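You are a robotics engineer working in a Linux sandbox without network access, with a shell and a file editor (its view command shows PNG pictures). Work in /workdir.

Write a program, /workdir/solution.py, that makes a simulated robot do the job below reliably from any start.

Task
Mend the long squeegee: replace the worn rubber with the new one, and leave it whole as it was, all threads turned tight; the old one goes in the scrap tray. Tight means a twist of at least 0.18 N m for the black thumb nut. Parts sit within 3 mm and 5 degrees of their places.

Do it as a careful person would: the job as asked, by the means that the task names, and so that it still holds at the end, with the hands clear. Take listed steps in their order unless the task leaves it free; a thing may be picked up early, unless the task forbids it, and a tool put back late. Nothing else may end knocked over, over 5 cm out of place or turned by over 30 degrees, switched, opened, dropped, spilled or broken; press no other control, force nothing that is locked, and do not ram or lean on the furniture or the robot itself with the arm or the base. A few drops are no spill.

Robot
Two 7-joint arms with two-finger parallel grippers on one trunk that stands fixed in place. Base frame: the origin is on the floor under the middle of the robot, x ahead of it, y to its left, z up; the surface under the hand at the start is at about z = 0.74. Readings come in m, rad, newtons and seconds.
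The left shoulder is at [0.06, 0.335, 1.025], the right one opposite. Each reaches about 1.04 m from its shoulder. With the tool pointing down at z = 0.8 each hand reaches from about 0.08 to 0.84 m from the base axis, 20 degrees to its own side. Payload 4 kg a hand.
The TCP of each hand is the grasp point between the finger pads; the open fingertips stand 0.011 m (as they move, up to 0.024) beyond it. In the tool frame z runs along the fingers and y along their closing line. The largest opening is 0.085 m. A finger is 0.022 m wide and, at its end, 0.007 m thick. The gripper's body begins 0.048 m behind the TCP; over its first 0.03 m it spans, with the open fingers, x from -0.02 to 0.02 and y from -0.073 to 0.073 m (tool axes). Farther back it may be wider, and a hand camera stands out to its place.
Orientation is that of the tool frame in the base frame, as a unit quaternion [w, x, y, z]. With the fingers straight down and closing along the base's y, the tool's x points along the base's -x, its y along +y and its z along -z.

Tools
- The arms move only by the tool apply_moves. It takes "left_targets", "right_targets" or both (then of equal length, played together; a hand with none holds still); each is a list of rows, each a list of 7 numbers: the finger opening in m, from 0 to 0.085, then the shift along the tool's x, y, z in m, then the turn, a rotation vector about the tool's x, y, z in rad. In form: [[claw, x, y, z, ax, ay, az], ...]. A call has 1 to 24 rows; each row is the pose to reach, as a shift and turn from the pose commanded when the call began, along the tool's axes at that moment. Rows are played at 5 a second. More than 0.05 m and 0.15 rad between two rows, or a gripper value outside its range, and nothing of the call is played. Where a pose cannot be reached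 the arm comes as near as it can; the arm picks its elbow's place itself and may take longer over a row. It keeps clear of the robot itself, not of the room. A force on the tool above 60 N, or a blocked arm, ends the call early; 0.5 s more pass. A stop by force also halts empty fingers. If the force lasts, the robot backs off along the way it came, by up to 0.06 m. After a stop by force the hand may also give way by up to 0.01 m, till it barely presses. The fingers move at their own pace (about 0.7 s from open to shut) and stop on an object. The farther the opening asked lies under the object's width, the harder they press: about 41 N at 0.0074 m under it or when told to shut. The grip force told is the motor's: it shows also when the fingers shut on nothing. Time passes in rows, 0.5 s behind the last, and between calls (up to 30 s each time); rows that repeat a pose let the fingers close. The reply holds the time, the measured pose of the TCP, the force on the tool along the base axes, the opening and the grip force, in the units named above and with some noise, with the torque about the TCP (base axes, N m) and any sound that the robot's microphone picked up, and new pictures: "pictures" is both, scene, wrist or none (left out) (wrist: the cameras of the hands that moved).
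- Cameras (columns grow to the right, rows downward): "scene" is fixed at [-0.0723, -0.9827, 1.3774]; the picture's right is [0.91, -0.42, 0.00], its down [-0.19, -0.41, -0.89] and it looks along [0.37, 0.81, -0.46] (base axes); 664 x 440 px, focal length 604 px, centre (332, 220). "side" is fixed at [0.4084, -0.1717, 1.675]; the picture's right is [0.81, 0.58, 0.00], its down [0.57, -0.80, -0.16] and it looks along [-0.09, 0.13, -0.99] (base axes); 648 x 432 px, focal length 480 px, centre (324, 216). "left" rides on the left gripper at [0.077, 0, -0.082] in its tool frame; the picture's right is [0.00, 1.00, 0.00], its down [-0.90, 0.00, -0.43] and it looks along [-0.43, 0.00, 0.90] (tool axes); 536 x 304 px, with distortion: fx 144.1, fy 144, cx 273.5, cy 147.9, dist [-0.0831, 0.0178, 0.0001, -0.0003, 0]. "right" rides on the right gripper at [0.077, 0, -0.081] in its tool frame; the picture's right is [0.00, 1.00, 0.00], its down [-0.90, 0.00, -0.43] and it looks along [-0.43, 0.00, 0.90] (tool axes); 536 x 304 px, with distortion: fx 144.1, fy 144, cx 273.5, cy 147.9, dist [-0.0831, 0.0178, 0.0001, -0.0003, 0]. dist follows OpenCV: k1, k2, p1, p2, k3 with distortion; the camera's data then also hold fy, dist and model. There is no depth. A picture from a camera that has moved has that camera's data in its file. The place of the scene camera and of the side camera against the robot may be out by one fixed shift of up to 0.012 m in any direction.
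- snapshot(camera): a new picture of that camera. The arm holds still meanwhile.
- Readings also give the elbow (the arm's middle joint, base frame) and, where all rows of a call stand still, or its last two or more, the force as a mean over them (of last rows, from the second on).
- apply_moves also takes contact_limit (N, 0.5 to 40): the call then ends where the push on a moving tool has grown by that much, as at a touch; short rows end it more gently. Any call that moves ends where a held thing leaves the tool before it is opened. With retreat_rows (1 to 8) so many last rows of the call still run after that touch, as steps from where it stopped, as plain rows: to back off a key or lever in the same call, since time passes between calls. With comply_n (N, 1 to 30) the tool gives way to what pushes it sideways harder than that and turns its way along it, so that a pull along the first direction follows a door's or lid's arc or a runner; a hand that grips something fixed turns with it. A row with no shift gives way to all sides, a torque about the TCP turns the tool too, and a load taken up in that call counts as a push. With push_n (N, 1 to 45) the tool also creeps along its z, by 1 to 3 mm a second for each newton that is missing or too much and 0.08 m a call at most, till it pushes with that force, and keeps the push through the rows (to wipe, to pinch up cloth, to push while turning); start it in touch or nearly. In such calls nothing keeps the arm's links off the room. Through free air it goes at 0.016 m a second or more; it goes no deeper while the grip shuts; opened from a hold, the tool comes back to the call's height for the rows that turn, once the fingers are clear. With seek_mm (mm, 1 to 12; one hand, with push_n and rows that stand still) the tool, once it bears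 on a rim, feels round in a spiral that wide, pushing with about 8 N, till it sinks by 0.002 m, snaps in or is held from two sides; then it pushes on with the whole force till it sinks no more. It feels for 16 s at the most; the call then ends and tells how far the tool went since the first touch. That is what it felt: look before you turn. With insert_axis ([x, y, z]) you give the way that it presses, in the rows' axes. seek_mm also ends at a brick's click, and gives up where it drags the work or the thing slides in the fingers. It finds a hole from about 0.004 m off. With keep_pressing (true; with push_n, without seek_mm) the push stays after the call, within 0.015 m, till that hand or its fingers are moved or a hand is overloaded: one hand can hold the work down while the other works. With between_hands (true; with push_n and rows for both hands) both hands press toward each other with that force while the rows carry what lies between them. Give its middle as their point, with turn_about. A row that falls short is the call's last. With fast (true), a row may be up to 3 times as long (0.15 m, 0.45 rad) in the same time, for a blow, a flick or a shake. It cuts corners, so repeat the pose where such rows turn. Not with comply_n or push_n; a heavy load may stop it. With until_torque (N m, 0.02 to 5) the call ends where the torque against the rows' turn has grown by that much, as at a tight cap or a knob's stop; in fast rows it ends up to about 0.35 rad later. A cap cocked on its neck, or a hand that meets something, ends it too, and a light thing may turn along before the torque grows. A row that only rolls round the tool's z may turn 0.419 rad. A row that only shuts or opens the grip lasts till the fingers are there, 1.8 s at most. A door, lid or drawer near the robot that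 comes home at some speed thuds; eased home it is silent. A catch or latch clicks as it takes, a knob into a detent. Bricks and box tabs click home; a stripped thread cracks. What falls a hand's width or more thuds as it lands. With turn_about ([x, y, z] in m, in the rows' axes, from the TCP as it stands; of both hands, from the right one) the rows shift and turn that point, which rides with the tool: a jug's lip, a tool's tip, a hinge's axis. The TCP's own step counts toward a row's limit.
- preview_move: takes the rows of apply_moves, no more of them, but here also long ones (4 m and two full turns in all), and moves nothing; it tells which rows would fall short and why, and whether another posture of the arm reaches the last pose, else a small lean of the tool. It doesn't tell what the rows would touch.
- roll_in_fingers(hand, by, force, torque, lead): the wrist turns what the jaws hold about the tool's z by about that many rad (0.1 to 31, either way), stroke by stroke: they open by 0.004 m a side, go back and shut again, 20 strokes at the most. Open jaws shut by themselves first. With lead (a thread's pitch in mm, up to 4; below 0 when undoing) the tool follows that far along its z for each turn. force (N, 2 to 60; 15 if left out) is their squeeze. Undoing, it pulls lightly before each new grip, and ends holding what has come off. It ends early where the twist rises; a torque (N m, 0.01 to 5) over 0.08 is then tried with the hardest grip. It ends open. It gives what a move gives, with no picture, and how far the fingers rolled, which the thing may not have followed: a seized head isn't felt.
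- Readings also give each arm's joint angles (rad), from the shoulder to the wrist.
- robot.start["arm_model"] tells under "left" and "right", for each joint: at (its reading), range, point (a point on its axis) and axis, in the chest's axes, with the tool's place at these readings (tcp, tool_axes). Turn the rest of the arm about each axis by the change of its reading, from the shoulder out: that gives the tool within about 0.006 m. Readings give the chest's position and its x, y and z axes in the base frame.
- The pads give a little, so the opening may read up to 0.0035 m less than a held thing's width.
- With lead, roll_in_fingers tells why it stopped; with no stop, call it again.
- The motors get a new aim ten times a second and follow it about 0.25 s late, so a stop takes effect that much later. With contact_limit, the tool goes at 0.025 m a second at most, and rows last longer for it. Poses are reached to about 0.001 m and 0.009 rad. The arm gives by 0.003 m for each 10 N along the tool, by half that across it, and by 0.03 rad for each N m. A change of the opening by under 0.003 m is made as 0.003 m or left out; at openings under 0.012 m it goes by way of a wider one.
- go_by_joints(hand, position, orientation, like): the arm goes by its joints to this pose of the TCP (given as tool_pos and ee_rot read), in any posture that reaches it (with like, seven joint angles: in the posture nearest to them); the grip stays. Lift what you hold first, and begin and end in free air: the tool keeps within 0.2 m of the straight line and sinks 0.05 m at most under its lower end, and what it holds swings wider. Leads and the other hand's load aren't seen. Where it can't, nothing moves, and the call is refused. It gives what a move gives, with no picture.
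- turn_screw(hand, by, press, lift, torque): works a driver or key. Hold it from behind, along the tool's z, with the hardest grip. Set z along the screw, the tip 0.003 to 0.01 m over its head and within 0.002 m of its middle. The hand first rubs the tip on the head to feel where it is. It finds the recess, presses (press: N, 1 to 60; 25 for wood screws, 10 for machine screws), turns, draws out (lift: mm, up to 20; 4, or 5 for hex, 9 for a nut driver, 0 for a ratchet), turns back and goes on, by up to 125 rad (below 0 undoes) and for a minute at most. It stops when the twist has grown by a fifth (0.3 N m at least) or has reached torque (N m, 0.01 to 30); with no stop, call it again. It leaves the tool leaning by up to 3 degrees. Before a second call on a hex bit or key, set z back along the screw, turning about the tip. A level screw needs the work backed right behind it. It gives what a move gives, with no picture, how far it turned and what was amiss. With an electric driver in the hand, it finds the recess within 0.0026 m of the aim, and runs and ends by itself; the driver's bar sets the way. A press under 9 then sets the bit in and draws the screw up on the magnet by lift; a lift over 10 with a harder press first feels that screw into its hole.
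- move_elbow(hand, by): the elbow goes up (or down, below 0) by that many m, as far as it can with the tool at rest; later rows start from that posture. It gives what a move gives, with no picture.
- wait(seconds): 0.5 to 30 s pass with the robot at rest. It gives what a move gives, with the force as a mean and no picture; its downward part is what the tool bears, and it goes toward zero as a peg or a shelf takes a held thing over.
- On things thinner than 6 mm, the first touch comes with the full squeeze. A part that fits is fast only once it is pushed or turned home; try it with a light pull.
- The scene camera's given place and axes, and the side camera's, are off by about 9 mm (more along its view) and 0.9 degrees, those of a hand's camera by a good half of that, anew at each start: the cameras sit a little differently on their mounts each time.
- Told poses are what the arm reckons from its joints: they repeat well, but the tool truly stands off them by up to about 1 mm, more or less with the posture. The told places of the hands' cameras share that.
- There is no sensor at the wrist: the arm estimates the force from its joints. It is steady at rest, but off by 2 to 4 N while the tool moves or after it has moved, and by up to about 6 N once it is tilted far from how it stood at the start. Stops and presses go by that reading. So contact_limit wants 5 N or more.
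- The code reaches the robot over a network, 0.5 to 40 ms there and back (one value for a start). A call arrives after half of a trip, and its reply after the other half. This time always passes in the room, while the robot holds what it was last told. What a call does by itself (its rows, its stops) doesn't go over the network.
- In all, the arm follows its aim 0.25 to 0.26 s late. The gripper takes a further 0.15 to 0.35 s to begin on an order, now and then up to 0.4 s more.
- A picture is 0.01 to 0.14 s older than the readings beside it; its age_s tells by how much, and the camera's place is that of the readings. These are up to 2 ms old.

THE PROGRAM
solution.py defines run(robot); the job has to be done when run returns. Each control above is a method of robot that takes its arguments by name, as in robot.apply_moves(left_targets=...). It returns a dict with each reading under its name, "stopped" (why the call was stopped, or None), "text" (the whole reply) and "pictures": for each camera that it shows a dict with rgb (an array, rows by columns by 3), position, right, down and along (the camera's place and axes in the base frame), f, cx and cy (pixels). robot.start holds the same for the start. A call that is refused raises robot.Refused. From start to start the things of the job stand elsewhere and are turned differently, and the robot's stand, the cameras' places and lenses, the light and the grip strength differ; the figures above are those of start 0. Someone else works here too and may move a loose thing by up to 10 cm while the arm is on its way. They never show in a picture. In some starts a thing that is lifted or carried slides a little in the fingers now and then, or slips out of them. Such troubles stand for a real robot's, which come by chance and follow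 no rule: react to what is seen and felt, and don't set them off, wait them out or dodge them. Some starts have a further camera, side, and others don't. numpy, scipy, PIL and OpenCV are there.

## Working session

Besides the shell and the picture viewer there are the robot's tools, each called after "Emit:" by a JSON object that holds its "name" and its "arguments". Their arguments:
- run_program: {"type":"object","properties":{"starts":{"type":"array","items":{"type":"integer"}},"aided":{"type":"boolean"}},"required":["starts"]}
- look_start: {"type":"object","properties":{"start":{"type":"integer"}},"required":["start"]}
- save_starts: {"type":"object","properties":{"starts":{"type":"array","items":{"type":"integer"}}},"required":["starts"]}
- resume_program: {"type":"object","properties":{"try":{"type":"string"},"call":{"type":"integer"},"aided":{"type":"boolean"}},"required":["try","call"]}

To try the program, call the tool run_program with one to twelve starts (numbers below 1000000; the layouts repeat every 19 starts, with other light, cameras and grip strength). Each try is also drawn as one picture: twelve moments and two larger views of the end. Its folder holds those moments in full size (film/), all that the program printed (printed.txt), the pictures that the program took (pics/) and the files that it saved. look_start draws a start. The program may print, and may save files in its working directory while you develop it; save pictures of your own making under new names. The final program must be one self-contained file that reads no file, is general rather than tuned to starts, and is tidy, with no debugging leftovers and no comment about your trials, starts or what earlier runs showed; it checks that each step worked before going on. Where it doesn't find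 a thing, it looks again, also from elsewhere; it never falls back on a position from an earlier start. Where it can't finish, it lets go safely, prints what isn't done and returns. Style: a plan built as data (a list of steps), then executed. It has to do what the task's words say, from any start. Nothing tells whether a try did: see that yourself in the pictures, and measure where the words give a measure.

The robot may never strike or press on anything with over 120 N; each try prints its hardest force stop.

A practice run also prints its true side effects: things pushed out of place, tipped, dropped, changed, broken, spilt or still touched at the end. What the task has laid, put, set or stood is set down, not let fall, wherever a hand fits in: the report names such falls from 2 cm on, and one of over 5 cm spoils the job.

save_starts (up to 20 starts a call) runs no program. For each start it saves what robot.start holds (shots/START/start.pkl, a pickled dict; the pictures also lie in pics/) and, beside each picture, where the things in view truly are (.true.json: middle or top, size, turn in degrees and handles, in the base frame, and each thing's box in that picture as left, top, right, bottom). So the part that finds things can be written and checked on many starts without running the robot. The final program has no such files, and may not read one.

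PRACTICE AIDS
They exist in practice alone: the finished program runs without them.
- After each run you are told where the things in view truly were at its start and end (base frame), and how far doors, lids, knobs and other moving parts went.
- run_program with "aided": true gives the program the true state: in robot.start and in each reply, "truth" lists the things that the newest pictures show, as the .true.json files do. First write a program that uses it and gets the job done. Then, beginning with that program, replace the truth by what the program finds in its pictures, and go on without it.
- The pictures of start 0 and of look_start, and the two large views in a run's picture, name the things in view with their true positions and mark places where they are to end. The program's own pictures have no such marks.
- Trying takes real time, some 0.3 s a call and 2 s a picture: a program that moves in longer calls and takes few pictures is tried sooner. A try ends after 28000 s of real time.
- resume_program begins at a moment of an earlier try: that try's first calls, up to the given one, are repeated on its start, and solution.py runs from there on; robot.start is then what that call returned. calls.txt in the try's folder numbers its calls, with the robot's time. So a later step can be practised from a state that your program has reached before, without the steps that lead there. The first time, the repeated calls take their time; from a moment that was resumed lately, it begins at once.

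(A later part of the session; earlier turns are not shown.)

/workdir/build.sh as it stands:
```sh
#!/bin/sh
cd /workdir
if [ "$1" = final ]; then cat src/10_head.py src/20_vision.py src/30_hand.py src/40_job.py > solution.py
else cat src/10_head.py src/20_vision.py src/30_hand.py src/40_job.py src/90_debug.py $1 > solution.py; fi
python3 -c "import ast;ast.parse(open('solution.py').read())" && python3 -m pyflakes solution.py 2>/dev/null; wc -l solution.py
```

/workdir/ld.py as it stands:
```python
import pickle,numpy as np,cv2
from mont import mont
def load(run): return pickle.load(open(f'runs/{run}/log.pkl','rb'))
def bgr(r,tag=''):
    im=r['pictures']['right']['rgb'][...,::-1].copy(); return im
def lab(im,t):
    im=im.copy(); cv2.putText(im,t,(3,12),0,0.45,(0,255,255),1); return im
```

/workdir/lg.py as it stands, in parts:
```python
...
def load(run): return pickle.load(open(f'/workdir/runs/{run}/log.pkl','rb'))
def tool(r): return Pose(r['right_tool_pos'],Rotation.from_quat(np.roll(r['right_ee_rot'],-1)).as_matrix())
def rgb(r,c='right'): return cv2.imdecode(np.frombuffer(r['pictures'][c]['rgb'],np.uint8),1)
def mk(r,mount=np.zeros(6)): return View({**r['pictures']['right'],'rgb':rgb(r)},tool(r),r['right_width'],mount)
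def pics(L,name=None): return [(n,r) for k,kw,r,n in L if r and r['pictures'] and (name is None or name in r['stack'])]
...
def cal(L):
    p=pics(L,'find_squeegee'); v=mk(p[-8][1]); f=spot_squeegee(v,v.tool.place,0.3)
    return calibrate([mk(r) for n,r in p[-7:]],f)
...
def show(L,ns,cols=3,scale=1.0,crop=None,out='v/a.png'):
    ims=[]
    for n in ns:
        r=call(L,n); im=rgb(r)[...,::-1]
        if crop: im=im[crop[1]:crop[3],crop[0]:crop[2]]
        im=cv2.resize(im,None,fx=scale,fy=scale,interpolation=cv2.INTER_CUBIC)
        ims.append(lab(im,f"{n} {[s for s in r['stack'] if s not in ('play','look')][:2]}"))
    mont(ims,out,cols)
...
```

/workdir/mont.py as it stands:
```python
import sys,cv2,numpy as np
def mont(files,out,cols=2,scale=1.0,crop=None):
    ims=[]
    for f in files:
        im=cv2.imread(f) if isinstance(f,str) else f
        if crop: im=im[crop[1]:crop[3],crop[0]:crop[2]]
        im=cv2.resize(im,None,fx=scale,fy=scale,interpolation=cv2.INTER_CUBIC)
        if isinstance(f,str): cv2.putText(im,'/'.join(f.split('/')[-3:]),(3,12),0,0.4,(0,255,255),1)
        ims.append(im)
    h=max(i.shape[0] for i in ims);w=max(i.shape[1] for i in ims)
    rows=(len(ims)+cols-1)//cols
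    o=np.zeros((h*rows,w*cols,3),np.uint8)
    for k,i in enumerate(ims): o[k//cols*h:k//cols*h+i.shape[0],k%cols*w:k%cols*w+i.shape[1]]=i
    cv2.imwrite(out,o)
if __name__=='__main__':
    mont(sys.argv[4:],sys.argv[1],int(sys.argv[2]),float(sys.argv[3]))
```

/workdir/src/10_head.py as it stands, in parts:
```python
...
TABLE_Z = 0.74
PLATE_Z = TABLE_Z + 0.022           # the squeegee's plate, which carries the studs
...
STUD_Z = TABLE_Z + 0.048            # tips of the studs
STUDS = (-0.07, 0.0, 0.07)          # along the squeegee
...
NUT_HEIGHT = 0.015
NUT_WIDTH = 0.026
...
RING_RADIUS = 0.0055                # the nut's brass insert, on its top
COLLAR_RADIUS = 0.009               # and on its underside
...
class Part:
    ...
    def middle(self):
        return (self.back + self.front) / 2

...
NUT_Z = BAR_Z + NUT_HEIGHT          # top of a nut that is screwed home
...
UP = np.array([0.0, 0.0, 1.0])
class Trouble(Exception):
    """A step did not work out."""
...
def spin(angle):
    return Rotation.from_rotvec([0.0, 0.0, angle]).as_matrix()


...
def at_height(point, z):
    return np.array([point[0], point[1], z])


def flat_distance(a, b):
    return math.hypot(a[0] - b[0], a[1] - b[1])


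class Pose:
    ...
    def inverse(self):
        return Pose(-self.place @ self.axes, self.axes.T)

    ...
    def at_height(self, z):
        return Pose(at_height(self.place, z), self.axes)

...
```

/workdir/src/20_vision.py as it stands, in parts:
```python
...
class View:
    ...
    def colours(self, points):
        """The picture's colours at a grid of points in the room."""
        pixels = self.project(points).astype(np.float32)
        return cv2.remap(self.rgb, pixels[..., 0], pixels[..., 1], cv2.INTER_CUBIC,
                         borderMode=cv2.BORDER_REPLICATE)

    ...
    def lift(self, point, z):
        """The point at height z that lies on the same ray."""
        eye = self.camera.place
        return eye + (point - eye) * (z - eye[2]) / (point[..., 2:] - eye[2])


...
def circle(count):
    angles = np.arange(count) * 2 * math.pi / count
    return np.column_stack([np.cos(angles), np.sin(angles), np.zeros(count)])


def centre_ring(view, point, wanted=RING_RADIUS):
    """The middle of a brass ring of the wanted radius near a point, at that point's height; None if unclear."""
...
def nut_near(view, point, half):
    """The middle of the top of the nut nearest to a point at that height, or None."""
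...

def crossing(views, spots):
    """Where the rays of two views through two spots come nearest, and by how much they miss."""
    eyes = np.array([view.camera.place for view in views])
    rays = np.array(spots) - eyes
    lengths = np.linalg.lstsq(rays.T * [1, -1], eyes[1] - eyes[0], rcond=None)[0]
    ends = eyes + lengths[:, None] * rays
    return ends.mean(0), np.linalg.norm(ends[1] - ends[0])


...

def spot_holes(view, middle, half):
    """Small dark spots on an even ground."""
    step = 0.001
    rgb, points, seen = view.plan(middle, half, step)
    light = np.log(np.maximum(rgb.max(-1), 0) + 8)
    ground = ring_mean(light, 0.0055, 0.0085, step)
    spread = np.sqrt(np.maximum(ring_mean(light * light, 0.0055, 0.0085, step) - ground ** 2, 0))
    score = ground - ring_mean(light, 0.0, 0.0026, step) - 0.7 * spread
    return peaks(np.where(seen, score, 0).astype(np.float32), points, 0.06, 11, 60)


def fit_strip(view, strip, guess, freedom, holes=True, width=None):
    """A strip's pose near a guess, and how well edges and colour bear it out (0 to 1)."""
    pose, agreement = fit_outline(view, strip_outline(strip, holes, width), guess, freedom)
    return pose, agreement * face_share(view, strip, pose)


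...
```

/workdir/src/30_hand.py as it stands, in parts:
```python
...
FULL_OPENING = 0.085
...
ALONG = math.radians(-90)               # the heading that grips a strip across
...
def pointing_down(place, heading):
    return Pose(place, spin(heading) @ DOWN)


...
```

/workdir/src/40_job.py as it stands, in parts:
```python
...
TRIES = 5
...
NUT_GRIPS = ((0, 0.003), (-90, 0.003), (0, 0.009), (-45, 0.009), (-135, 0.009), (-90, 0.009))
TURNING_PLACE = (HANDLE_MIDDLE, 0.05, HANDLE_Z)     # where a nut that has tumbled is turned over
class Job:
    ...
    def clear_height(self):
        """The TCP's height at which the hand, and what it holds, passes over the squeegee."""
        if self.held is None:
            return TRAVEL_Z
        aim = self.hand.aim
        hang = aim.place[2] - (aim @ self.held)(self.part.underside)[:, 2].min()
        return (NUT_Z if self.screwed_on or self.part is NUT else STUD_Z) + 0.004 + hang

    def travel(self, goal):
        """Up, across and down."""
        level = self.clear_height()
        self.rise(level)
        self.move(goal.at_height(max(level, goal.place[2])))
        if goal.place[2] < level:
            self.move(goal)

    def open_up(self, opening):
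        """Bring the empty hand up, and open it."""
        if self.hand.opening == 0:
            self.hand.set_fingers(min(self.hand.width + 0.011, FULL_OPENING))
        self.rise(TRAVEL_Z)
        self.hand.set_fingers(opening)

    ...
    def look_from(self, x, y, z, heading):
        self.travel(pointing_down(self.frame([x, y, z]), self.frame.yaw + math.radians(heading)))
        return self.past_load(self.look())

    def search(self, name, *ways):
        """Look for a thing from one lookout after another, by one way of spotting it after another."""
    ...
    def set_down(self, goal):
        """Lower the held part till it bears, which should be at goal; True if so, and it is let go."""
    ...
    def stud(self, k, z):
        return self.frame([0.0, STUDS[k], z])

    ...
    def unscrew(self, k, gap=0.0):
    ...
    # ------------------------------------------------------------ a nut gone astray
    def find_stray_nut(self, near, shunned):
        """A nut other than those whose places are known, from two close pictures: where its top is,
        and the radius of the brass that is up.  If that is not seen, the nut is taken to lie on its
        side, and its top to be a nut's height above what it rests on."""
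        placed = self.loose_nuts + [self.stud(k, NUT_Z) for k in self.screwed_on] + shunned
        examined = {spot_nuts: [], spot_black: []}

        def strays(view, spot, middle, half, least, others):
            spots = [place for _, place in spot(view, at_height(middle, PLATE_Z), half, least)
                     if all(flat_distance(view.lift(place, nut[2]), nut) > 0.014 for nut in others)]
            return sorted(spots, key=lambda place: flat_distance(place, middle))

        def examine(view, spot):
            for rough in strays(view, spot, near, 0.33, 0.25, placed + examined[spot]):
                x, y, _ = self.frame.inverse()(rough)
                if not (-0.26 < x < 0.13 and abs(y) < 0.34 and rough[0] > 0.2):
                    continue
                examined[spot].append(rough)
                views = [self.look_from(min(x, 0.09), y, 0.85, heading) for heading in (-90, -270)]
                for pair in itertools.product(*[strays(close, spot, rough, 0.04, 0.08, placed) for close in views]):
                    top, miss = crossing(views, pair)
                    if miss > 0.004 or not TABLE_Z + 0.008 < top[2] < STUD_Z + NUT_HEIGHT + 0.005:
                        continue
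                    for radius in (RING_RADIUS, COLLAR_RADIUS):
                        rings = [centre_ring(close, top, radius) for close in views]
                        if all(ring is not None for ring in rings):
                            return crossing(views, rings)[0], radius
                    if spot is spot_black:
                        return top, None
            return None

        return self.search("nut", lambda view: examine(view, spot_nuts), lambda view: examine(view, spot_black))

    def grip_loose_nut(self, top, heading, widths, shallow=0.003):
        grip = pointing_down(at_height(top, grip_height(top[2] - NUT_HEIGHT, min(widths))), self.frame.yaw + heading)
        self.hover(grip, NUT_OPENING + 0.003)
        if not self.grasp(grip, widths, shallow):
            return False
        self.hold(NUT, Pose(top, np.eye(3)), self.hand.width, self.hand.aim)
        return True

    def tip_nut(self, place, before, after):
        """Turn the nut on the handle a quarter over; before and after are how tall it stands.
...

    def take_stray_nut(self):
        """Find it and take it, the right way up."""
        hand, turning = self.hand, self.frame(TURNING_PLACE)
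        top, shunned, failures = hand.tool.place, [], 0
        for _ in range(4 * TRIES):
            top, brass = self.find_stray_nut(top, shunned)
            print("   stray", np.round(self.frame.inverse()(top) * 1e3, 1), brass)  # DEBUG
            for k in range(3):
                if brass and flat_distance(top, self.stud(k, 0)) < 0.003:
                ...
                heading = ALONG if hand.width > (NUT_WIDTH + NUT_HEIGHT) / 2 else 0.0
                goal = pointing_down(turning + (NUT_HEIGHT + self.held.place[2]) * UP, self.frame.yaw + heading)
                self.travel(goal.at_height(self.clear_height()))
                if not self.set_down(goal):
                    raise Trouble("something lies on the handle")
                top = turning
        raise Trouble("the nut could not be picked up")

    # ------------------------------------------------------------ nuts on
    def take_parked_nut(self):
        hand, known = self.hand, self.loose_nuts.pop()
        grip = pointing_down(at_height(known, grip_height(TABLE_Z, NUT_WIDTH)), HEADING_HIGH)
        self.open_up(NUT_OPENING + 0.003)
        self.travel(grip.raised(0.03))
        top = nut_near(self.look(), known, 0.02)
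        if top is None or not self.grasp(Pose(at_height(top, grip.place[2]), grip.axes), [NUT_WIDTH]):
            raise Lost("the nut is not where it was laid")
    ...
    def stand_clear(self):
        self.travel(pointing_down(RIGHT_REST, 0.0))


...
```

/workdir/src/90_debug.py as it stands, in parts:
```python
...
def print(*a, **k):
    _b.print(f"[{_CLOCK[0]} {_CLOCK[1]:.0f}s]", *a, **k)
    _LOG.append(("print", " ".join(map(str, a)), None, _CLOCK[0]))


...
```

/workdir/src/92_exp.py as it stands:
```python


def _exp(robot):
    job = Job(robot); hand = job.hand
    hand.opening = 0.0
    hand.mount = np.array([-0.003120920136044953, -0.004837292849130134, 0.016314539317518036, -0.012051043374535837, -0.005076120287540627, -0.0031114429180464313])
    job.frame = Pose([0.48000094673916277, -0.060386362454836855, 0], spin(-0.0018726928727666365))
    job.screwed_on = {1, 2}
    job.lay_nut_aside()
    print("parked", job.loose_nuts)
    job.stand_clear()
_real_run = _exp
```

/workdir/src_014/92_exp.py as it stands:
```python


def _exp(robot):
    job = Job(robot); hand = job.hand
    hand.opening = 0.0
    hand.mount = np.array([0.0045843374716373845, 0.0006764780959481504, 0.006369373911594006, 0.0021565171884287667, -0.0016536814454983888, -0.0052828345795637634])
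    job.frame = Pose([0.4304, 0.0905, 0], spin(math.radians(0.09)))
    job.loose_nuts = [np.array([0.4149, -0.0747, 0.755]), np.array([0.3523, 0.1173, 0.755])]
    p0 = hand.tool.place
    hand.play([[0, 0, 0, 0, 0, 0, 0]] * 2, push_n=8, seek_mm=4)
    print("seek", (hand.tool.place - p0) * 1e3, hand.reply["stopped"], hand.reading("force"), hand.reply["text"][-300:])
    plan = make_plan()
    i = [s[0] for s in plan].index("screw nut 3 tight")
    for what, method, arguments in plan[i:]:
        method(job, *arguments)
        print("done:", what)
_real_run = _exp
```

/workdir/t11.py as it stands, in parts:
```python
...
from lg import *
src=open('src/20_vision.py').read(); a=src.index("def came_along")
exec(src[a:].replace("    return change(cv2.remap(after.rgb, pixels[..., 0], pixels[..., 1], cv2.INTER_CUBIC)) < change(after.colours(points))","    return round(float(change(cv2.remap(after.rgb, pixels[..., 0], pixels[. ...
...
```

View /workdir/v/a.png

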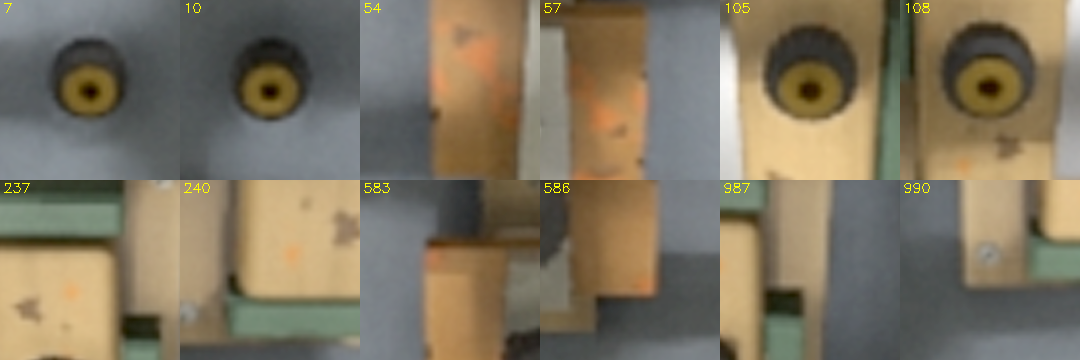

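```bash
cd /workdir && python3 - <<'E'
import re
p='src/20_vision.py'; s=open(p).read()
s=s.replace('''def crossing(views, spots):''','''def is_brass(view, point, radius):
    """Whether a disc of that radius is yellower than what is round it, and has a dark hole."""
    hole, disc, around = view.colours(point + np.multiply.outer((0.001, radius - 0.0015, radius + 0.002), circle(24)))
    disc_yellow, around_yellow = (rgb[:, :2].mean(-1) - rgb[:, 2] for rgb in (disc, around))
    return (np.percentile(around_yellow, 35) < 0.5 * np.percentile(disc_yellow, 20)
            and np.median(hole[:, 1]) < 0.9 * np.median(disc[:, 1]))


def crossing(views, spots):''')
s=s.replace('''def spot_holes(view, middle, half):''','''def spot_holes(view, middle, half, least=0.06):''').replace("points, 0.06, 11, 60)","points, least, 11, 60)")
open(p,'w').write(s)
E
cat > t20.py <<'E'
from lg import *
def st(view,point,radius):
    hole, disc, around = view.colours(point + np.multiply.outer((0.001, radius - 0.0015, radius + 0.002), circle(24)))
    dy, ay = (rgb[:, :2].mean(-1) - rgb[:, 2] for rgb in (disc, around))
    return '%.2f/%.2f'%(np.percentile(ay,35)/np.percentile(dy,20), np.median(hole[:,1])/np.median(disc[:,1]))
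def pin(views,rough):
    out=[]
    for spot,brass in ((spot_nuts,RING_RADIUS),(spot_holes,COLLAR_RADIUS),(spot_black,None)):
        c=[sorted([p for _,p in spot(v,at_height(rough,PLATE_Z),0.04,0.08)],key=lambda p:flat_distance(p,rough)) for v in views]
        for pair in itertools.product(*c):
            top,miss=crossing(views,pair)
            if miss>0.004 or not TABLE_Z+0.008<top[2]<STUD_Z+0.02: continue
            if brass is None: out.append(('black',np.round(frame.inverse()(top)*1e3))); continue
            rings=[centre_ring(v,top,brass) for v in views]
            if all(r is not None for r in rings):
                t=crossing(views,rings)[0]
                out.append((brass,np.round(frame.inverse()(t)*1e3,1),[st(v,r,brass) for v,r in zip(views,rings)],[bool(is_brass(v,r,brass)) for v,r in zip(views,rings)]))
    return out
L=load('018_start25'); mount,frame=cal(load('015_start25'))
ps=pics(L,'examine')
for (n,a),(m,b) in list(zip(ps[::2],ps[1::2]))[:40]:
    views=[mk(a,mount),mk(b,mount)]
    print(n,pin(views,views[0].tool.place))
E
python3 t20.py | sed 's/array//g' | cut -c1-260
```

```text
7 [(0.009, ([  -1.3, -172.5,  754.1]), ['0.08/0.12', '-0.01/0.05'], [True, True])]
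42 []
48 [('black', ([-25., 111., 769.]))]
54 [('black', ([ -62., -122.,  783.]))]
77 [('black', ([ -61., -121.,  784.]))]
83 [('black', ([-26., 113., 766.]))]
89 []
105 [(0.0055, ([ 39.9,  78.8, 750.4]), ['0.87/1.01', '0.72/1.01'], [False, False]), (0.0055, ([ 42.2,  91.5, 760.6]), ['0.71/1.02', '0.71/0.99'], [False, False]), (0.009, ([ 58.1,  49.6, 786.8]), ['0.20/0.15', '0.10/0.07'], [True, True]), ('black', ([ 59.,  49
165 []
171 [('black', ([-25., 112., 768.]))]
177 [(0.0055, ([-27.4, -83.9, 790.8]), ['0.22/0.96', '0.73/1.02'], [False, False]), ('black', ([ -62., -121.,  784.]))]
193 [(0.0055, ([ 88.1,  76.3, 781.3]), ['0.46/1.14', '0.89/1.00'], [False, False]), (0.0055, ([ 41.7,  74.4, 761.5]), ['0.81/1.05', '0.82/1.03'], [False, False]), (0.0055, ([ 43.9,  79.2, 775.8]), ['0.72/1.08', '0.70/1.00'], [False, False]), (0.009, ([ 58.3,  
237 []
265 [(0.0055, ([ 90.9,  97.7, 790.8]), ['0.55/0.99', '0.10/1.02'], [False, False])]
271 [('black', ([-25., 112., 768.])), ('black', ([ -1.,  69., 773.]))]
277 [(0.0055, ([-27.4, -69.6, 770.9]), ['0.85/1.03', '0.86/1.00'], [False, False]), ('black', ([ -61., -120.,  784.]))]
293 [(0.009, ([ 57.7,  49.3, 787.2]), ['0.18/0.11', '0.10/0.08'], [True, True]), ('black', ([ 58.,  49., 765.])), ('black', ([ 25.,  62., 765.]))]
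342 []
348 [('black', ([-25., 112., 768.])), ('black', ([ -2.,  68., 774.]))]
354 [('black', ([ -62., -121.,  784.]))]
370 [(0.0055, ([ 93.2,  68.3, 758.4]), ['0.61/1.01', '0.59/0.99'], [False, False]), (0.009, ([ 58. ,  50.7, 787.4]), ['0.21/0.11', '0.12/0.11'], [True, True]), ('black', ([ 58.,  51., 763.]))]
416 []
422 [('black', ([-25., 111., 769.])), ('black', ([ -1.,  68., 772.]))]
428 [('black', ([ -62., -121.,  784.]))]
444 [(0.0055, ([ 93.1,  68.6, 758.9]), ['0.56/1.03', '0.59/1.02'], [False, False]), (0.0055, ([ 40.1,  79.6, 748.6]), ['0.91/1.00', '0.81/1.02'], [False, False]), (0.009, ([ 58.1,  48.2, 786.7]), ['0.16/0.10', '0.09/0.17'], [True, True]), ('black', ([ 58.,  48
499 []
505 [('black', ([-26., 112., 768.]))]
511 [('black', ([ -61., -121.,  783.]))]
527 [(0.009, ([ 58.6,  48.9, 787.1]), ['0.18/0.09', '0.11/0.09'], [True, True]), ('black', ([ 58.,  49., 765.])), ('black', ([ 26.,  61., 764.]))]
577 []
583 [('black', ([-25., 112., 768.])), ('black', ([ -0.,  69., 774.]))]
607 [('black', ([-25., 112., 769.])), ('black', ([ -0.,  68., 772.]))]
630 [('black', ([-25., 113., 768.])), ('black', ([ -1.,  68., 772.]))]
636 []
642 [('black', ([ -62., -122.,  784.]))]
658 [(0.0055, ([ 88.2,  75.8, 782.7]), ['0.45/1.13', '0.81/0.96'], [False, False]), (0.009, ([ 57.9,  50.4, 787. ]), ['0.22/0.18', '0.11/0.12'], [True, True]), ('black', ([ 58.,  50., 765.]))]
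713 []
740 []
746 [('black', ([-25., 113., 766.]))]
752 [('black', ([ -61., -120.,  784.]))]
```

```bash
cd /workdir && cat > t21.py <<'E'
from lg import *
def st(view,point,radius):
    hole, disc = view.colours(point + np.multiply.outer((0.001, radius - 0.0015), circle(24)))
    return '%.2f'%(np.median(hole[:,1])/np.median(disc[:,1]))
for s in range(32,44):
    L=load(f'016_start{s}'); mount,frame=cal(L); out=[]
    for n,r in pics(L,'take_parked_nut')[::2][:3]:
        v=mk(r,mount); top=nut_near(v,at_height(v.tool.place,TABLE_Z+NUT_HEIGHT),0.02)
        out.append(None if top is None else st(v,top,RING_RADIUS))
    out.append('|')
    for n,r in pics(L,'find_squeegee')[-4::2]:
        v=mk(r,mount)
        for y in STUDS:
            top=nut_near(v,frame([0,y,NUT_Z]),0.01)
            out.append(None if top is None else st(v,top,RING_RADIUS))
    print(s,*out)
E
python3 t21.py
```

```text
32 0.09 0.06 0.08 | 0.19 0.56 1.01 1.00 0.31 0.11
33 0.06 0.02 0.04 | 0.14 0.96 0.66 0.96 0.30 0.11
34 0.02 0.04 0.05 | 0.10 0.09 1.11 0.83 0.55 0.20
35 0.01 -0.00 0.03 | 0.08 0.38 0.96 None 0.06 0.28
36 0.03 0.04 0.03 | 0.10 0.38 1.15 0.94 0.09 0.17
37 0.02 0.01 None | 0.07 0.23 1.10 0.94 0.75 0.09
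38 0.03 0.02 0.01 | 0.12 0.16 1.14 0.88 0.08 0.13
39 0.02 0.04 0.04 | 0.08 0.26 1.04 1.00 0.43 0.07
40 -0.01 -0.01 0.02 | 0.01 0.38 1.04 0.94 0.49 0.07
41 0.02 0.06 0.03 | 0.06 0.60 1.02 0.99 0.47 0.09
42 0.07 0.03 0.02 | 0.10 0.45 0.92 0.93 0.84 0.08
43 0.08 0.07 0.10 | 0.11 0.23 1.12 0.95 0.66 0.17
```

```bash
cd /workdir && python3 - <<'E'
p='src/20_vision.py'; s=open(p).read()
a=s.index('def is_brass('); b=s.index('def crossing(')
s=s[:a]+'''def has_hole(view, middle, radius):
    """Whether a ring is dark in its middle."""
    hole, ring = view.colours(middle + np.multiply.outer((0.001, radius - 0.0015), circle(24)))[..., 1]
    return np.median(hole) < 0.65 * np.median(ring)


'''+s[b:]
a=s.index('def fit_strip(')
s=s[:a]+'''def unknown_spots(view, spot, middle, half, least, known):
    """What one way of spotting finds near a point, but for the known places; the nearest first."""
    spots = [place for _, place in spot(view, at_height(middle, PLATE_Z), half, least)
             if all(flat_distance(view.lift(place, other[2]), other) > 0.014 for other in known)]
    return sorted(spots, key=lambda place: flat_distance(place, middle))


def make_out_nut(views, near, known, on_side):
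    """A nut near a point, from two close views: where its top is, and the radius of the brass that
    is up.  With on_side, a black thing will do; it has no brass, and its middle counts as its top."""
    ways = [(spot_nuts, RING_RADIUS), (spot_holes, COLLAR_RADIUS)] + [(spot_black, None)] * on_side
    for spot, brass in ways:
        for pair in itertools.product(*[unknown_spots(view, spot, near, 0.04, 0.08, known) for view in views]):
            top, miss = crossing(views, pair)
            if miss > 0.004 or not TABLE_Z + 0.008 < top[2] < STUD_Z + NUT_HEIGHT + 0.005:
                continue
            if brass is None:
                return top, None
            rings = [centre_ring(view, top, brass) for view in views]
            if all(ring is not None for ring in rings) and any(map(has_hole, views, rings, [brass] * 2)):
                return crossing(views, rings)[0], brass
    return None


'''+s[a:]
open(p,'w').write(s)

p='src/40_job.py'; s=open(p).read()
a=s.index('    def find_stray_nut('); b=s.index('    def grip_loose_nut(')
s=s[:a]+'''    def find_stray_nut(self, near, shunned):
        """A nut other than those whose places are known, as make_out_nut gives it.  Look closely near
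        the given point, then at whatever looks like brass from afar, then at whatever looks black."""
        known = self.loose_nuts + [self.stud(k, NUT_Z) for k in self.screwed_on] + shunned
        examined = {spot_nuts: [], spot_black: []}

        def examine(rough, on_side):
            x, y, _ = self.frame.inverse()(rough)
            if not (-0.26 < x < 0.13 and abs(y) < 0.34 and rough[0] > 0.2):
                return None
            views = [self.look_from(min(x, 0.09), y, 0.85, heading) for heading in (-90, -270)]
            return make_out_nut(views, rough, known, on_side)

        def scan(view, spot):
            for rough in unknown_spots(view, spot, near, 0.33, 0.25, known + examined[spot]):
                examined[spot].append(rough)
                found = examine(rough, spot is spot_black)
                if found is not None:
                    return found
            return None

        self.open_up(FULL_OPENING)
        return examine(near, False) or self.search("nut", lambda view: scan(view, spot_nuts),
                                                   lambda view: scan(view, spot_black))

'''+s[b:]
a=s.index('    def take_stray_nut('); b=s.index('    # ------------------------------------------------------------ nuts on')
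s=s[:a]+'''    def turn_over(self, upside_down):
        """Set the held nut on the handle, and tip it till it lies the other way up, or off its side."""
        place = self.frame(TURNING_PLACE)
        heading = ALONG if self.hand.width > (NUT_WIDTH + NUT_HEIGHT) / 2 else 0.0
        goal = pointing_down(place + (NUT_HEIGHT + self.held.place[2]) * UP, self.frame.yaw + heading)
        self.travel(goal.at_height(self.clear_height()))
        if not self.set_down(goal):
            raise Trouble("something lies on the handle")
        if not upside_down or self.tip_nut(place, NUT_HEIGHT, NUT_WIDTH):
            self.tip_nut(place, NUT_WIDTH, NUT_HEIGHT)

    def take_stray_nut(self):
        """Find it and take it, the right way up."""
        near, shunned, failures = self.hand.tool.place, [], 0
        for _ in range(4 * TRIES):
            near, brass = self.find_stray_nut(near, shunned)
            print("   stray", np.round(self.frame.inverse()(near) * 1e3, 1), brass)  # DEBUG
            for k in range(3):
                if brass and flat_distance(near, self.stud(k, 0)) < 0.003:
                    self.unscrew(k, max(0.0, near[2] - NUT_Z))
                    return
            heading, shallow = NUT_GRIPS[failures % len(NUT_GRIPS)]
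            widths = [NUT_WIDTH] if brass else [NUT_WIDTH, NUT_HEIGHT]
            if not self.grip_loose_nut(near, math.radians(heading), widths, shallow):
                failures += 1
                if failures % len(NUT_GRIPS) == 0:
                    shunned.append(near)
            elif brass == RING_RADIUS:
                return
            else:
                self.turn_over(brass == COLLAR_RADIUS)
                near = self.hand.tool.place
        raise Trouble("the nut could not be picked up")

'''+s[b:]
open(p,'w').write(s)
E
./build.sh src/92_exp.py
```

```text
1525 solution.py
```

Emit:
{"name": "resume_program", "arguments": {"try": "015_start25", "call": 92, "aided": true}}

```text
start 25: the program ran to its end; ended at 326 s after 92 calls; force stops 0; side effects: none; picture: runs/019_start25/film.png
truly, at the start (base frame, m): new rubber middle [0.367, 0.177, 0.744], turned 80.0 degrees; clamp bar middle [0.48, -0.06, 0.775], turned -90.0 degrees; black thumb nut middle [0.48, 0.01, 0.786], turned -90.0 degrees; black thumb nut middle [0.48, -0.06, 0.786], turned -90.0 degrees; black thumb nut middle [0.48, -0.13, 0.786], turned -90.0 degrees; worn rubber middle [0.469, -0.06, 0.766], turned -90.0 degrees; scrap top [0.346, -0.17, 0.744], turned -74.0 degrees; long squeegee middle [0.513, -0.06, 0.768], turned -90.0 degrees; scrap tray middle [0.346, -0.17, 0.752], turned -74.0 degrees; yellow mesh panel middle [0.515, 0.313, 0.75], turned 0.0 degrees; green bundle middle [0.465, -0.4, 0.748], turned 0.0 degrees; squeegee leaflet middle [0.737, -0.073, 0.873], turned -108.0 degrees; red frame clip middle [0.374, 0.315, 0.748], turned -90.0 degrees; orange bundle middle [0.465, -0.475, 0.748], turned 0.0 degrees; red frame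 clip middle [0.374, 0.375, 0.748], turned -90.0 degrees; red frame clip middle [0.306, 0.315, 0.748], turned -90.0 degrees
truly, at the end (base frame, m): new rubber middle [0.367, 0.177, 0.744], turned 80.0 degrees; clamp bar middle [0.48, -0.06, 0.775], turned -90.0 degrees; black thumb nut middle [0.48, 0.01, 0.786], turned -90.0 degrees; black thumb nut middle [0.48, -0.06, 0.786], turned -90.0 degrees; black thumb nut middle [0.483, 0.111, 0.747], turned -23.0 degrees; worn rubber middle [0.469, -0.06, 0.766], turned -90.0 degrees; scrap top [0.346, -0.17, 0.744], turned -74.0 degrees; corner pin middle [0.335, 0.513, 0.76], turned -90.0 degrees; corner pin middle [0.335, 0.469, 0.76], turned -90.0 degrees; red frame clip middle [0.374, 0.375, 0.748], turned -90.0 degrees; red frame clip middle [0.306, 0.375, 0.748], turned -90.0 degrees; red frame clip middle [0.374, 0.315, 0.748], turned -90.0 degrees; red frame clip middle [0.306, 0.315, 0.748], turned -90.0 degrees; long frame bar middle [0.507, 0.69, 0.75], turned 0.0 degrees; short frame bar middle [0.357, 0.75, 0.75], turned -90.0 degrees; short frame bar middle [0.305, 0.75, 0.75], turned -90.0 degrees
............................................................................................................................................................................................................................................................................................................................................................................................................................................................................................................................................................................................................................................................................................................................................................................................................................................................................................................................................................................................................................................................................................................................................................................................................................................................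..............................................................................................................................................................................................................................................................................................................................................................................................................................................................................................................................................................................................................................................................................................................................................................................................................................................................................................................................................................................................................................................................................................................................................................................................................................................................................
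['parked [array([0.48300095, 0.11061364, 0.755     ])]']
```

```bash
cd /workdir && head -c 600 runs/019_start25/printed.txt; cat > t19.py <<'E'
from lg import *
import sys
L=load(sys.argv[1])
for k,kw,r,n in L:
    if k=='print': print(n,kw[:150]); continue
    if 'turn_over' in r['stack'] or 'grip_loose_nut' in r['stack']:
        t=tool(r); st=[s for s in r['stack'] if s not in('play','go','go_to_height')][:2]
        tr=[x for x in r.get('truth') or [] if 'nut' in x['name']]
        print(n,'/'.join(st),np.round(t.place*1e3,1),'tilt %.0f'%math.degrees(t.tilt),r['right_force'],r['right_width'],(r['stopped'] or '')[:30])
print([ {k:v for k,v in x.items() if k!='box'} for x in pics(L)[-1][1]['truth'] if 'nut' in x['name']])
show(L,[n for n,r in pics(L)],cols=4,scale=0.6)
E
python3 t19.py 019_start25
```

```text
[8 191s]    stray [  -1.5 -172.6  754.4] 0.009
[69 289s]    stray [ 57.4  48.6 788.3] 0.0055
[90 322s] parked [array([0.48300095, 0.11061364, 0.755     ])]
............................................................................................................................................................................................................................................................................................................................................................................................................................................................8    stray [  -1.5 -172.6  754.4] 0.009
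9 set_fingers/open_up [ 470.4 -194.1  850. ] tilt 0 [0.2, -2.4, 0.3] 0.0403 
10 move/travel [ 474.9 -216.5  837.9] tilt 0 [0.7, -4.3, -0.9] 0.0403 
11 move/travel [ 478.2 -233.2  829.6] tilt 0 [1.5, -3.7, 0.7] 0.0403 
12 move/travel [ 478.4 -232.7  814.6] tilt 0 [0.8, -2.9, -0.4] 0.0403 
13 settle_at/grasp [ 478.3 -232.8  814.8] tilt 0 [0.8, -3.0, -0.4] 0.0403 
14 settle_at/grasp [ 478.3 -232.8  814.8] tilt 0 [0.8, -2.9, -0.4] 0.0403 
15 settle_at/grasp [ 478.3 -232.9  814.8] tilt 0 [1.2, -1.6, -0.7] 0.0403 
16 settle_at/grasp [ 478.3 -232.8  814.8] tilt 0 [1.2, -1.6, -0.7] 0.0403 
17 settle_at/grasp [ 477.9 -233.2  814.5] tilt 0 [2.2, -1.9, -0.8] 0.0403 
18 feel_down/grasp [ 477.9 -232.9  762.9] tilt 0 [1.0, -2.8, -0.6] 0.0403 
19 settle_at/grasp [ 477.7 -232.9  763. ] tilt 0 [0.9, -2.7, -0.6] 0.0403 
20 settle_at/grasp [ 477.8 -232.9  763. ] tilt 0 [0.9, -2.7, -0.6] 0.0403 
21 set_fingers/grasp [ 478.  -232.7  763.9] tilt 0 [1.2, -3.7, 0.4] 0.0248 
22 rise/travel [ 477.7 -233.1  822.6] tilt 0 [1.8, -2.3, -1.3] 0.0248 
23 move/travel [537.8  -9.8 822.3] tilt 0 [0.1, -3.6, 0.8] 0.0248 
24 feel_down/feel_down [537.6 -10.3 805.8] tilt 0 [1.9, -2.9, 0.1] 0.0248 
25 feel_down/feel_down [538.4 -10.1 796.8] tilt 0 [-0.6, -4.7, 5.9] 0.0248 
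26 set_fingers/release [538.4 -10.2 796.8] tilt 0 [0.6, -3.5, 0.3] 0.036 
27 release/set_down [538.  -10.1 815.6] tilt 0 [1.0, -3.1, 0.5] 0.036 
28 rise/open_up [537.8 -10.6 829. ] tilt 0 [-1.4, -2.4, -1.2] 0.036 
29 set_fingers/open_up [537.8 -10.6 829. ] tilt 0 [0.5, -1.8, -1.0] 0.0399 
30 move/travel [537.7 -43.1 829.2] tilt 45 [1.4, -1.4, -0.4] 0.0399 
31 move/travel [538.1 -43.1 818.3] tilt 45 [0.4, -3.1, -0.1] 0.0396 
32 settle_at/grasp [538.  -43.4 818.3] tilt 45 [0.4, -3.1, 0.0] 0.0396 
33 settle_at/grasp [538.1 -43.1 817.5] tilt 45 [0.4, -3.1, 0.3] 0.0396 
34 settle_at/grasp [538.3 -43.4 818.6] tilt 45 [1.1, -3.9, 0.3] 0.0399 
35 feel_down/grasp [537.9 -21.5 797. ] tilt 45 [0.7, -3.3, 0.8] 0.0396 
36 settle_at/grasp [538.  -21.7 797.1] tilt 45 [0.7, -3.3, 0.9] 0.0396 
37 set_fingers/grasp [538.3 -21.8 797.4] tilt 45 [0.6, -3.9, 1.1] 0.0241 
38 move/tip_nut [537.8 -22.1 822.5] tilt 45 [2.2, -2.3, -1.1] 0.0241 
39 move/tip_nut [537.8   5.9 821.3] tilt 45 [0.1, -2.6, -1.2] 0.0241 
40 feel_down/feel_down [538.5   6.9 805.9] tilt 45 [1.9, -1.8, -0.2] 0.0241 
41 feel_down/feel_down [538.3   6.5 798.1] tilt 45 [0.7, -3.1, 0.2] 0.0241 stopped in row 9 (right hand):
42 set_fingers/feel_down [538.3   6.6 798.1] tilt 45 [0.8, -3.0, -0.2] 0.0241 
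43 set_fingers/release [538.3   6.6 798. ] tilt 45 [0.9, -2.8, -0.4] 0.0353 
44 release/set_down [538.2   5.8 817.9] tilt 45 [1.6, -1.9, -1.6] 0.0353 
45 rise/open_up [537.8   5.9 829.8] tilt 45 [0.5, -1.7, -0.8] 0.0353 
46 set_fingers/open_up [537.8   5.9 829.8] tilt 45 [0.6, -1.7, -0.7] 0.0399 
47 move/travel [538.5 -48.6 830.5] tilt 45 [1.4, -3.2, -0.8] 0.0399 
48 move/travel [537.8 -47.5 818.8] tilt 45 [0.6, -3.1, -0.5] 0.0399 
49 settle_at/grasp [537.9 -48.1 817.7] tilt 45 [1.7, -2.4, 0.6] 0.0399 
50 settle_at/grasp [537.9 -48.1 817.5] tilt 45 [0.7, -2.8, 0.3] 0.0399 
51 settle_at/grasp [538.  -48.1 817.6] tilt 45 [0.7, -2.8, 0.3] 0.0399 
52 feel_down/grasp [538.2 -26.8 797.7] tilt 45 [1.3, -2.6, -0.2] 0.0399 
53 settle_at/grasp [538.4 -27.  798.1] tilt 45 [1.2, -2.5, -0.1] 0.0399 
54 settle_at/grasp [538.3 -27.3 797.6] tilt 45 [1.1, -4.1, -0.3] 0.0399 
55 set_fingers/grasp [538.2 -27.6 798. ] tilt 45 [0.9, -2.0, 1.1] 0.0241 
56 move/tip_nut [537.3 -28.1 821.5] tilt 45 [0.1, -2.8, -1.1] 0.0241 
57 move/tip_nut [537.6   0.9 822. ] tilt 45 [1.3, -1.8, -1.3] 0.0241 
58 feel_down/feel_down [537.9   0.8 804.9] tilt 45 [1.0, -1.9, -2.5] 0.0241 
59 feel_down/feel_down [538.2   1.1 798.1] tilt 45 [1.1, -1.1, 0.7] 0.0241 stopped in row 8 (right hand):
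60 set_fingers/feel_down [538.2   1.1 798.1] tilt 45 [1.1, -1.1, 0.6] 0.0241 
61 set_fingers/release [538.2   1.1 798.1] tilt 45 [1.1, -0.9, 0.3] 0.0353 
62 release/set_down [538.    1.2 818.4] tilt 45 [0.1, -2.5, -2.8] 0.0353 
69    stray [ 57.4  48.6 788.3] 0.0055
70 set_fingers/open_up [538.2   0.9 849.8] tilt 0 [2.1, -3.5, -0.1] 0.0403 
71 move/travel [537.9  -7.1 838.7] tilt 0 [0.9, -4.3, -0.1] 0.0403 
72 move/travel [537.7 -11.5 829.7] tilt 0 [0.9, -2.3, -1.8] 0.0403 
73 move/travel [537.5 -11.8 827.3] tilt 0 [0.7, -3.3, -0.5] 0.0403 
74 settle_at/grasp [537.4 -11.9 827.4] tilt 0 [0.6, -3.3, -0.5] 0.0403 
75 feel_down/grasp [536.8 -12.2 796.9] tilt 0 [1.0, -3.2, -0.8] 0.0403 
76 settle_at/grasp [537.  -12.1 797.3] tilt 0 [1.0, -3.2, -0.9] 0.0403 
77 settle_at/grasp [537.  -12.2 797.2] tilt 0 [1.0, -3.3, -0.9] 0.0403 
78 settle_at/grasp [537.  -12.1 797.2] tilt 0 [0.9, -3.3, -0.9] 0.0403 
79 settle_at/grasp [537.6 -11.7 797.4] tilt 0 [0.0, -3.5, -1.6] 0.0403 
80 settle_at/grasp [537.7 -11.6 797.5] tilt 0 [-0.1, -3.6, -1.7] 0.0403 
81 settle_at/grasp [537.7 -11.7 797.4] tilt 0 [0.3, -2.1, -1.6] 0.0403 
82 set_fingers/grasp [537.7 -11.7 797.5] tilt 0 [0.2, -2.1, -1.6] 0.0241 
90 parked [array([0.48300095, 0.11061364, 0.755     ])]
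[{'name': 'black thumb nut', 'centre': [0.48, 0.01, 0.786], 'size': [0.026, 0.026, 0.015], 'yaw': -90.0, 'tilt': 0, 'foot_top_z': [0.779, 0.794]}, {'name': 'black thumb nut', 'centre': [0.48, -0.06, 0.786], 'size': [0.026, 0.026, 0.015], 'yaw': -90.0, 'tilt': 0, 'foot_top_z': [0.779, 0.794]}, {'name': 'black thumb nut', 'centre': [0.537, -0.012, 0.805], 'size': [0.026, 0.026, 0.015], 'yaw': -23.0, 'tilt': 0, 'foot_top_z': [0.797, 0.812]}]
```

View /workdir/runs/019_start25/film.png

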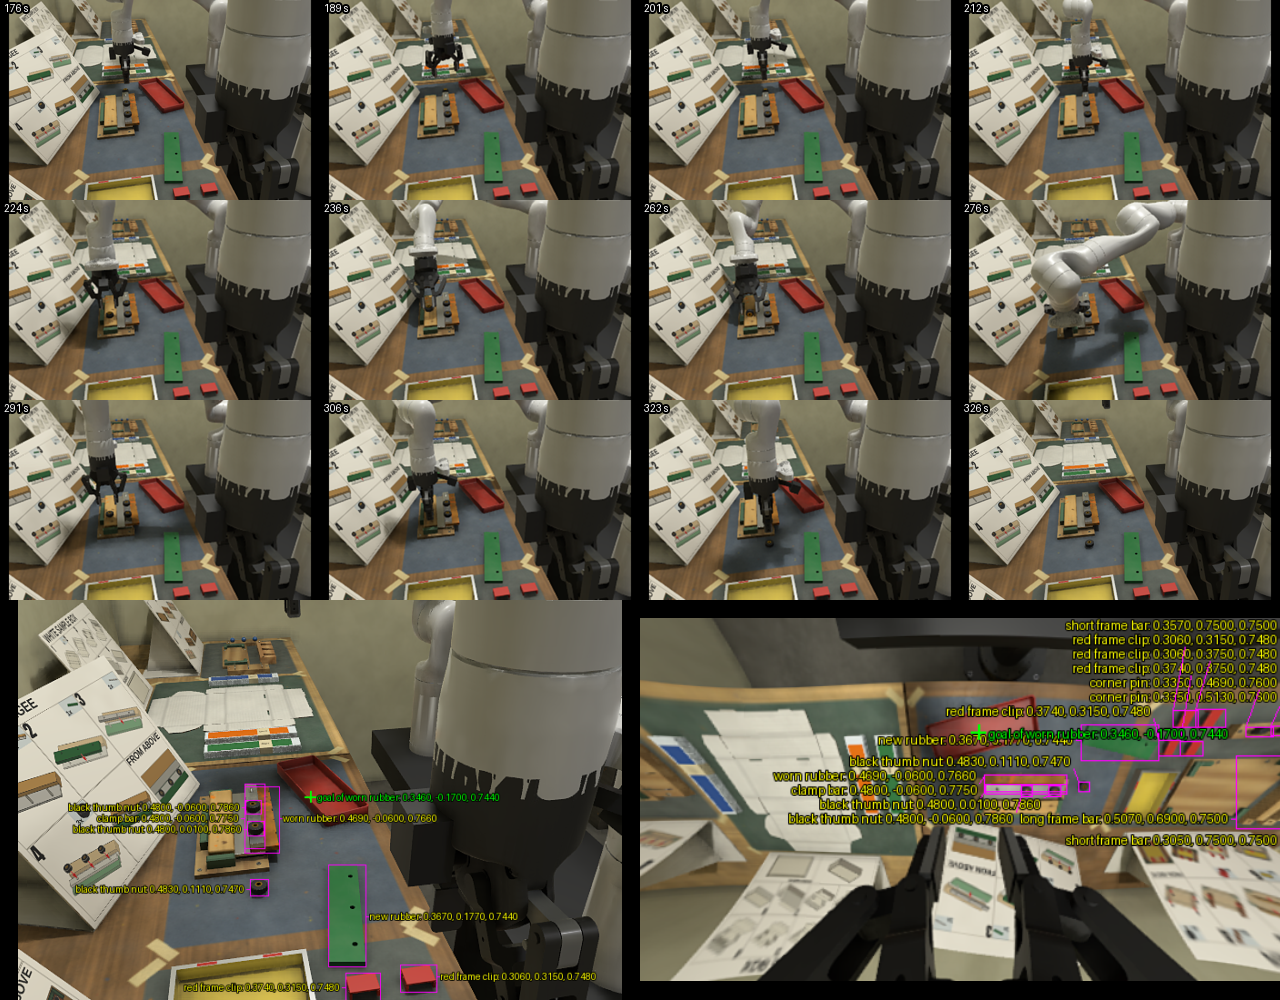

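```bash
cd /workdir && cat > mkexp.py <<'E'
from lg import *
import sys
run,body=sys.argv[1],sys.argv[2]
L=load(run); mount,frame=cal(L)
open('src/92_exp.py','w').write(f'''

def _exp(robot):
    job = Job(robot); hand = job.hand
    hand.opening = 0.0
    hand.mount = np.array({mount.tolist()})
    job.frame = Pose({frame.place.tolist()}, spin({frame.yaw}))
'''+''.join('    '+l.strip()+'\n' for l in body.split(';'))+'''    job.stand_clear()
_real_run = _exp
''')
E
for s in 20 21 22 23 28; do grep -a -E "DROP" runs/015_start$s/printed.txt | head -8 | sed "s/^/$s /"; done
python3 mkexp.py 015_start20 'job.screwed_on = {1, 2}; job.lay_nut_aside(); print("parked", job.loose_nuts)' && ./build.sh src/92_exp.py
```

```text
20 [92 179s]    DROP nut [ -15. -165.  823.] 0.0
21 [145 292s]    DROP nut [-54.  36. 823.] 0.0
21 [309 566s]    DROP clamp bar [ 58.   0. 816.] 0.0
21 [384 658s]    DROP new rubber [-53. 143. 815.] 0.0
22 [93 180s]    DROP nut [ -10. -133.  824.] 0.0
22 [305 561s]    DROP worn rubber [-58. -54. 815.] 0.0
23 [91 171s]    DROP nut [ -10. -133.  824.] 0.0
28 [91 174s]    DROP nut [ -10. -133.  823.] 0.0
28 [264 516s]    DROP clamp bar [  0.  -0. 816.] 0.0
28 [301 565s]    DROP worn rubber [-59. -53. 814.] 0.0
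28 [474 842s]    DROP nut [-25.  14. 822.] 0.0
28 [548 954s]    DROP nut [-117.   60.  823.] 0.0
28 [655 1168s]    DROP nut [-210.   14.  823.] 0.0
28 [707 1244s]    DROP nut [-110.  108.  822.] 0.0
1525 solution.py
```

Emit:
{"name": "resume_program", "arguments": {"try": "015_start20", "call": 92, "aided": true}}

```text
start 20: the program ran to its end; ended at 374 s after 83 calls; force stops 0; side effects: none; picture: runs/020_start20/film.png
truly, at the start (base frame, m): new rubber middle [0.351, 0.142, 0.744], turned 115.0 degrees; clamp bar middle [0.48, -0.06, 0.775], turned -90.0 degrees; black thumb nut middle [0.48, 0.01, 0.786], turned -90.0 degrees; black thumb nut middle [0.48, -0.06, 0.786], turned -90.0 degrees; black thumb nut middle [0.48, -0.13, 0.786], turned -90.0 degrees; worn rubber middle [0.469, -0.06, 0.766], turned -90.0 degrees; scrap top [0.336, -0.185, 0.744], turned -100.0 degrees; long squeegee middle [0.513, -0.06, 0.768], turned -90.0 degrees; scrap tray middle [0.336, -0.185, 0.752], turned -100.0 degrees; green bundle middle [0.465, -0.4, 0.748], turned 0.0 degrees; orange bundle middle [0.465, -0.475, 0.748], turned 0.0 degrees; squeegee leaflet middle [0.716, 0.055, 0.873], turned -92.0 degrees; yellow mesh panel middle [0.515, 0.313, 0.75], turned 0.0 degrees; red frame clip middle [0.374, 0.315, 0.748], turned -90.0 degrees; red frame clip middle [0.306, 0.315, 0.748], turned -90.0 degrees; white sample box left side middle [0.466, -0.557, 0.741], turned to 0.0 degrees (shut 90.0, open 0.0)
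truly, at the end (base frame, m): new rubber middle [0.351, 0.142, 0.744], turned 115.0 degrees; clamp bar middle [0.48, -0.06, 0.775], turned -90.0 degrees; black thumb nut middle [0.48, 0.01, 0.786], turned -90.0 degrees; black thumb nut middle [0.48, -0.06, 0.786], turned -90.0 degrees; black thumb nut middle [0.475, -0.2, 0.752], turned 39.0 degrees; worn rubber middle [0.469, -0.06, 0.766], turned -90.0 degrees; scrap top [0.336, -0.185, 0.744], turned -100.0 degrees; long squeegee middle [0.513, -0.06, 0.768], turned -90.0 degrees; scrap tray middle [0.336, -0.185, 0.752], turned -100.0 degrees; corner pin middle [0.335, 0.513, 0.76], turned -90.0 degrees; corner pin middle [0.335, 0.469, 0.76], turned -90.0 degrees; red frame clip middle [0.374, 0.375, 0.748], turned -90.0 degrees; red frame clip middle [0.306, 0.375, 0.748], turned -90.0 degrees; red frame clip middle [0.374, 0.315, 0.748], turned -90.0 degrees; red frame clip middle [0.306, 0.315, 0.748], turned -90.0 degrees; long frame bar middle [0.507, 0.69, 0.75], turned 0.0 degrees
truly, parts that move: white sample box left side turns from 90 (shut) to 0 (open) degrees: 0 at the start, 0 to 0 on the way, 0 at the end; white sample box left back ear turns from 90 (shut) to 0 (open) degrees: 0 at the start, 0 to 0 on the way, 0 at the end; white sample box left front ear turns from 90 (shut) to 0 (open) degrees: -0 at the start, -0 to -0 on the way, -0 at the end
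................................................................................................................................................................................................................................................................................................................................................................................................................................................................................................................................................................................................................................................................................................................................................................................................................................................................................................................................................................................................................................................................................................................................................................................................................................................................................................................................................................................................................................................................................................................................................................................................................................................................................................................................................................................................................................................................................................................................................................................................................................................................................................................................................................................................................................................................................................................................................................................................................................................................................................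................................................................................................
[]
```

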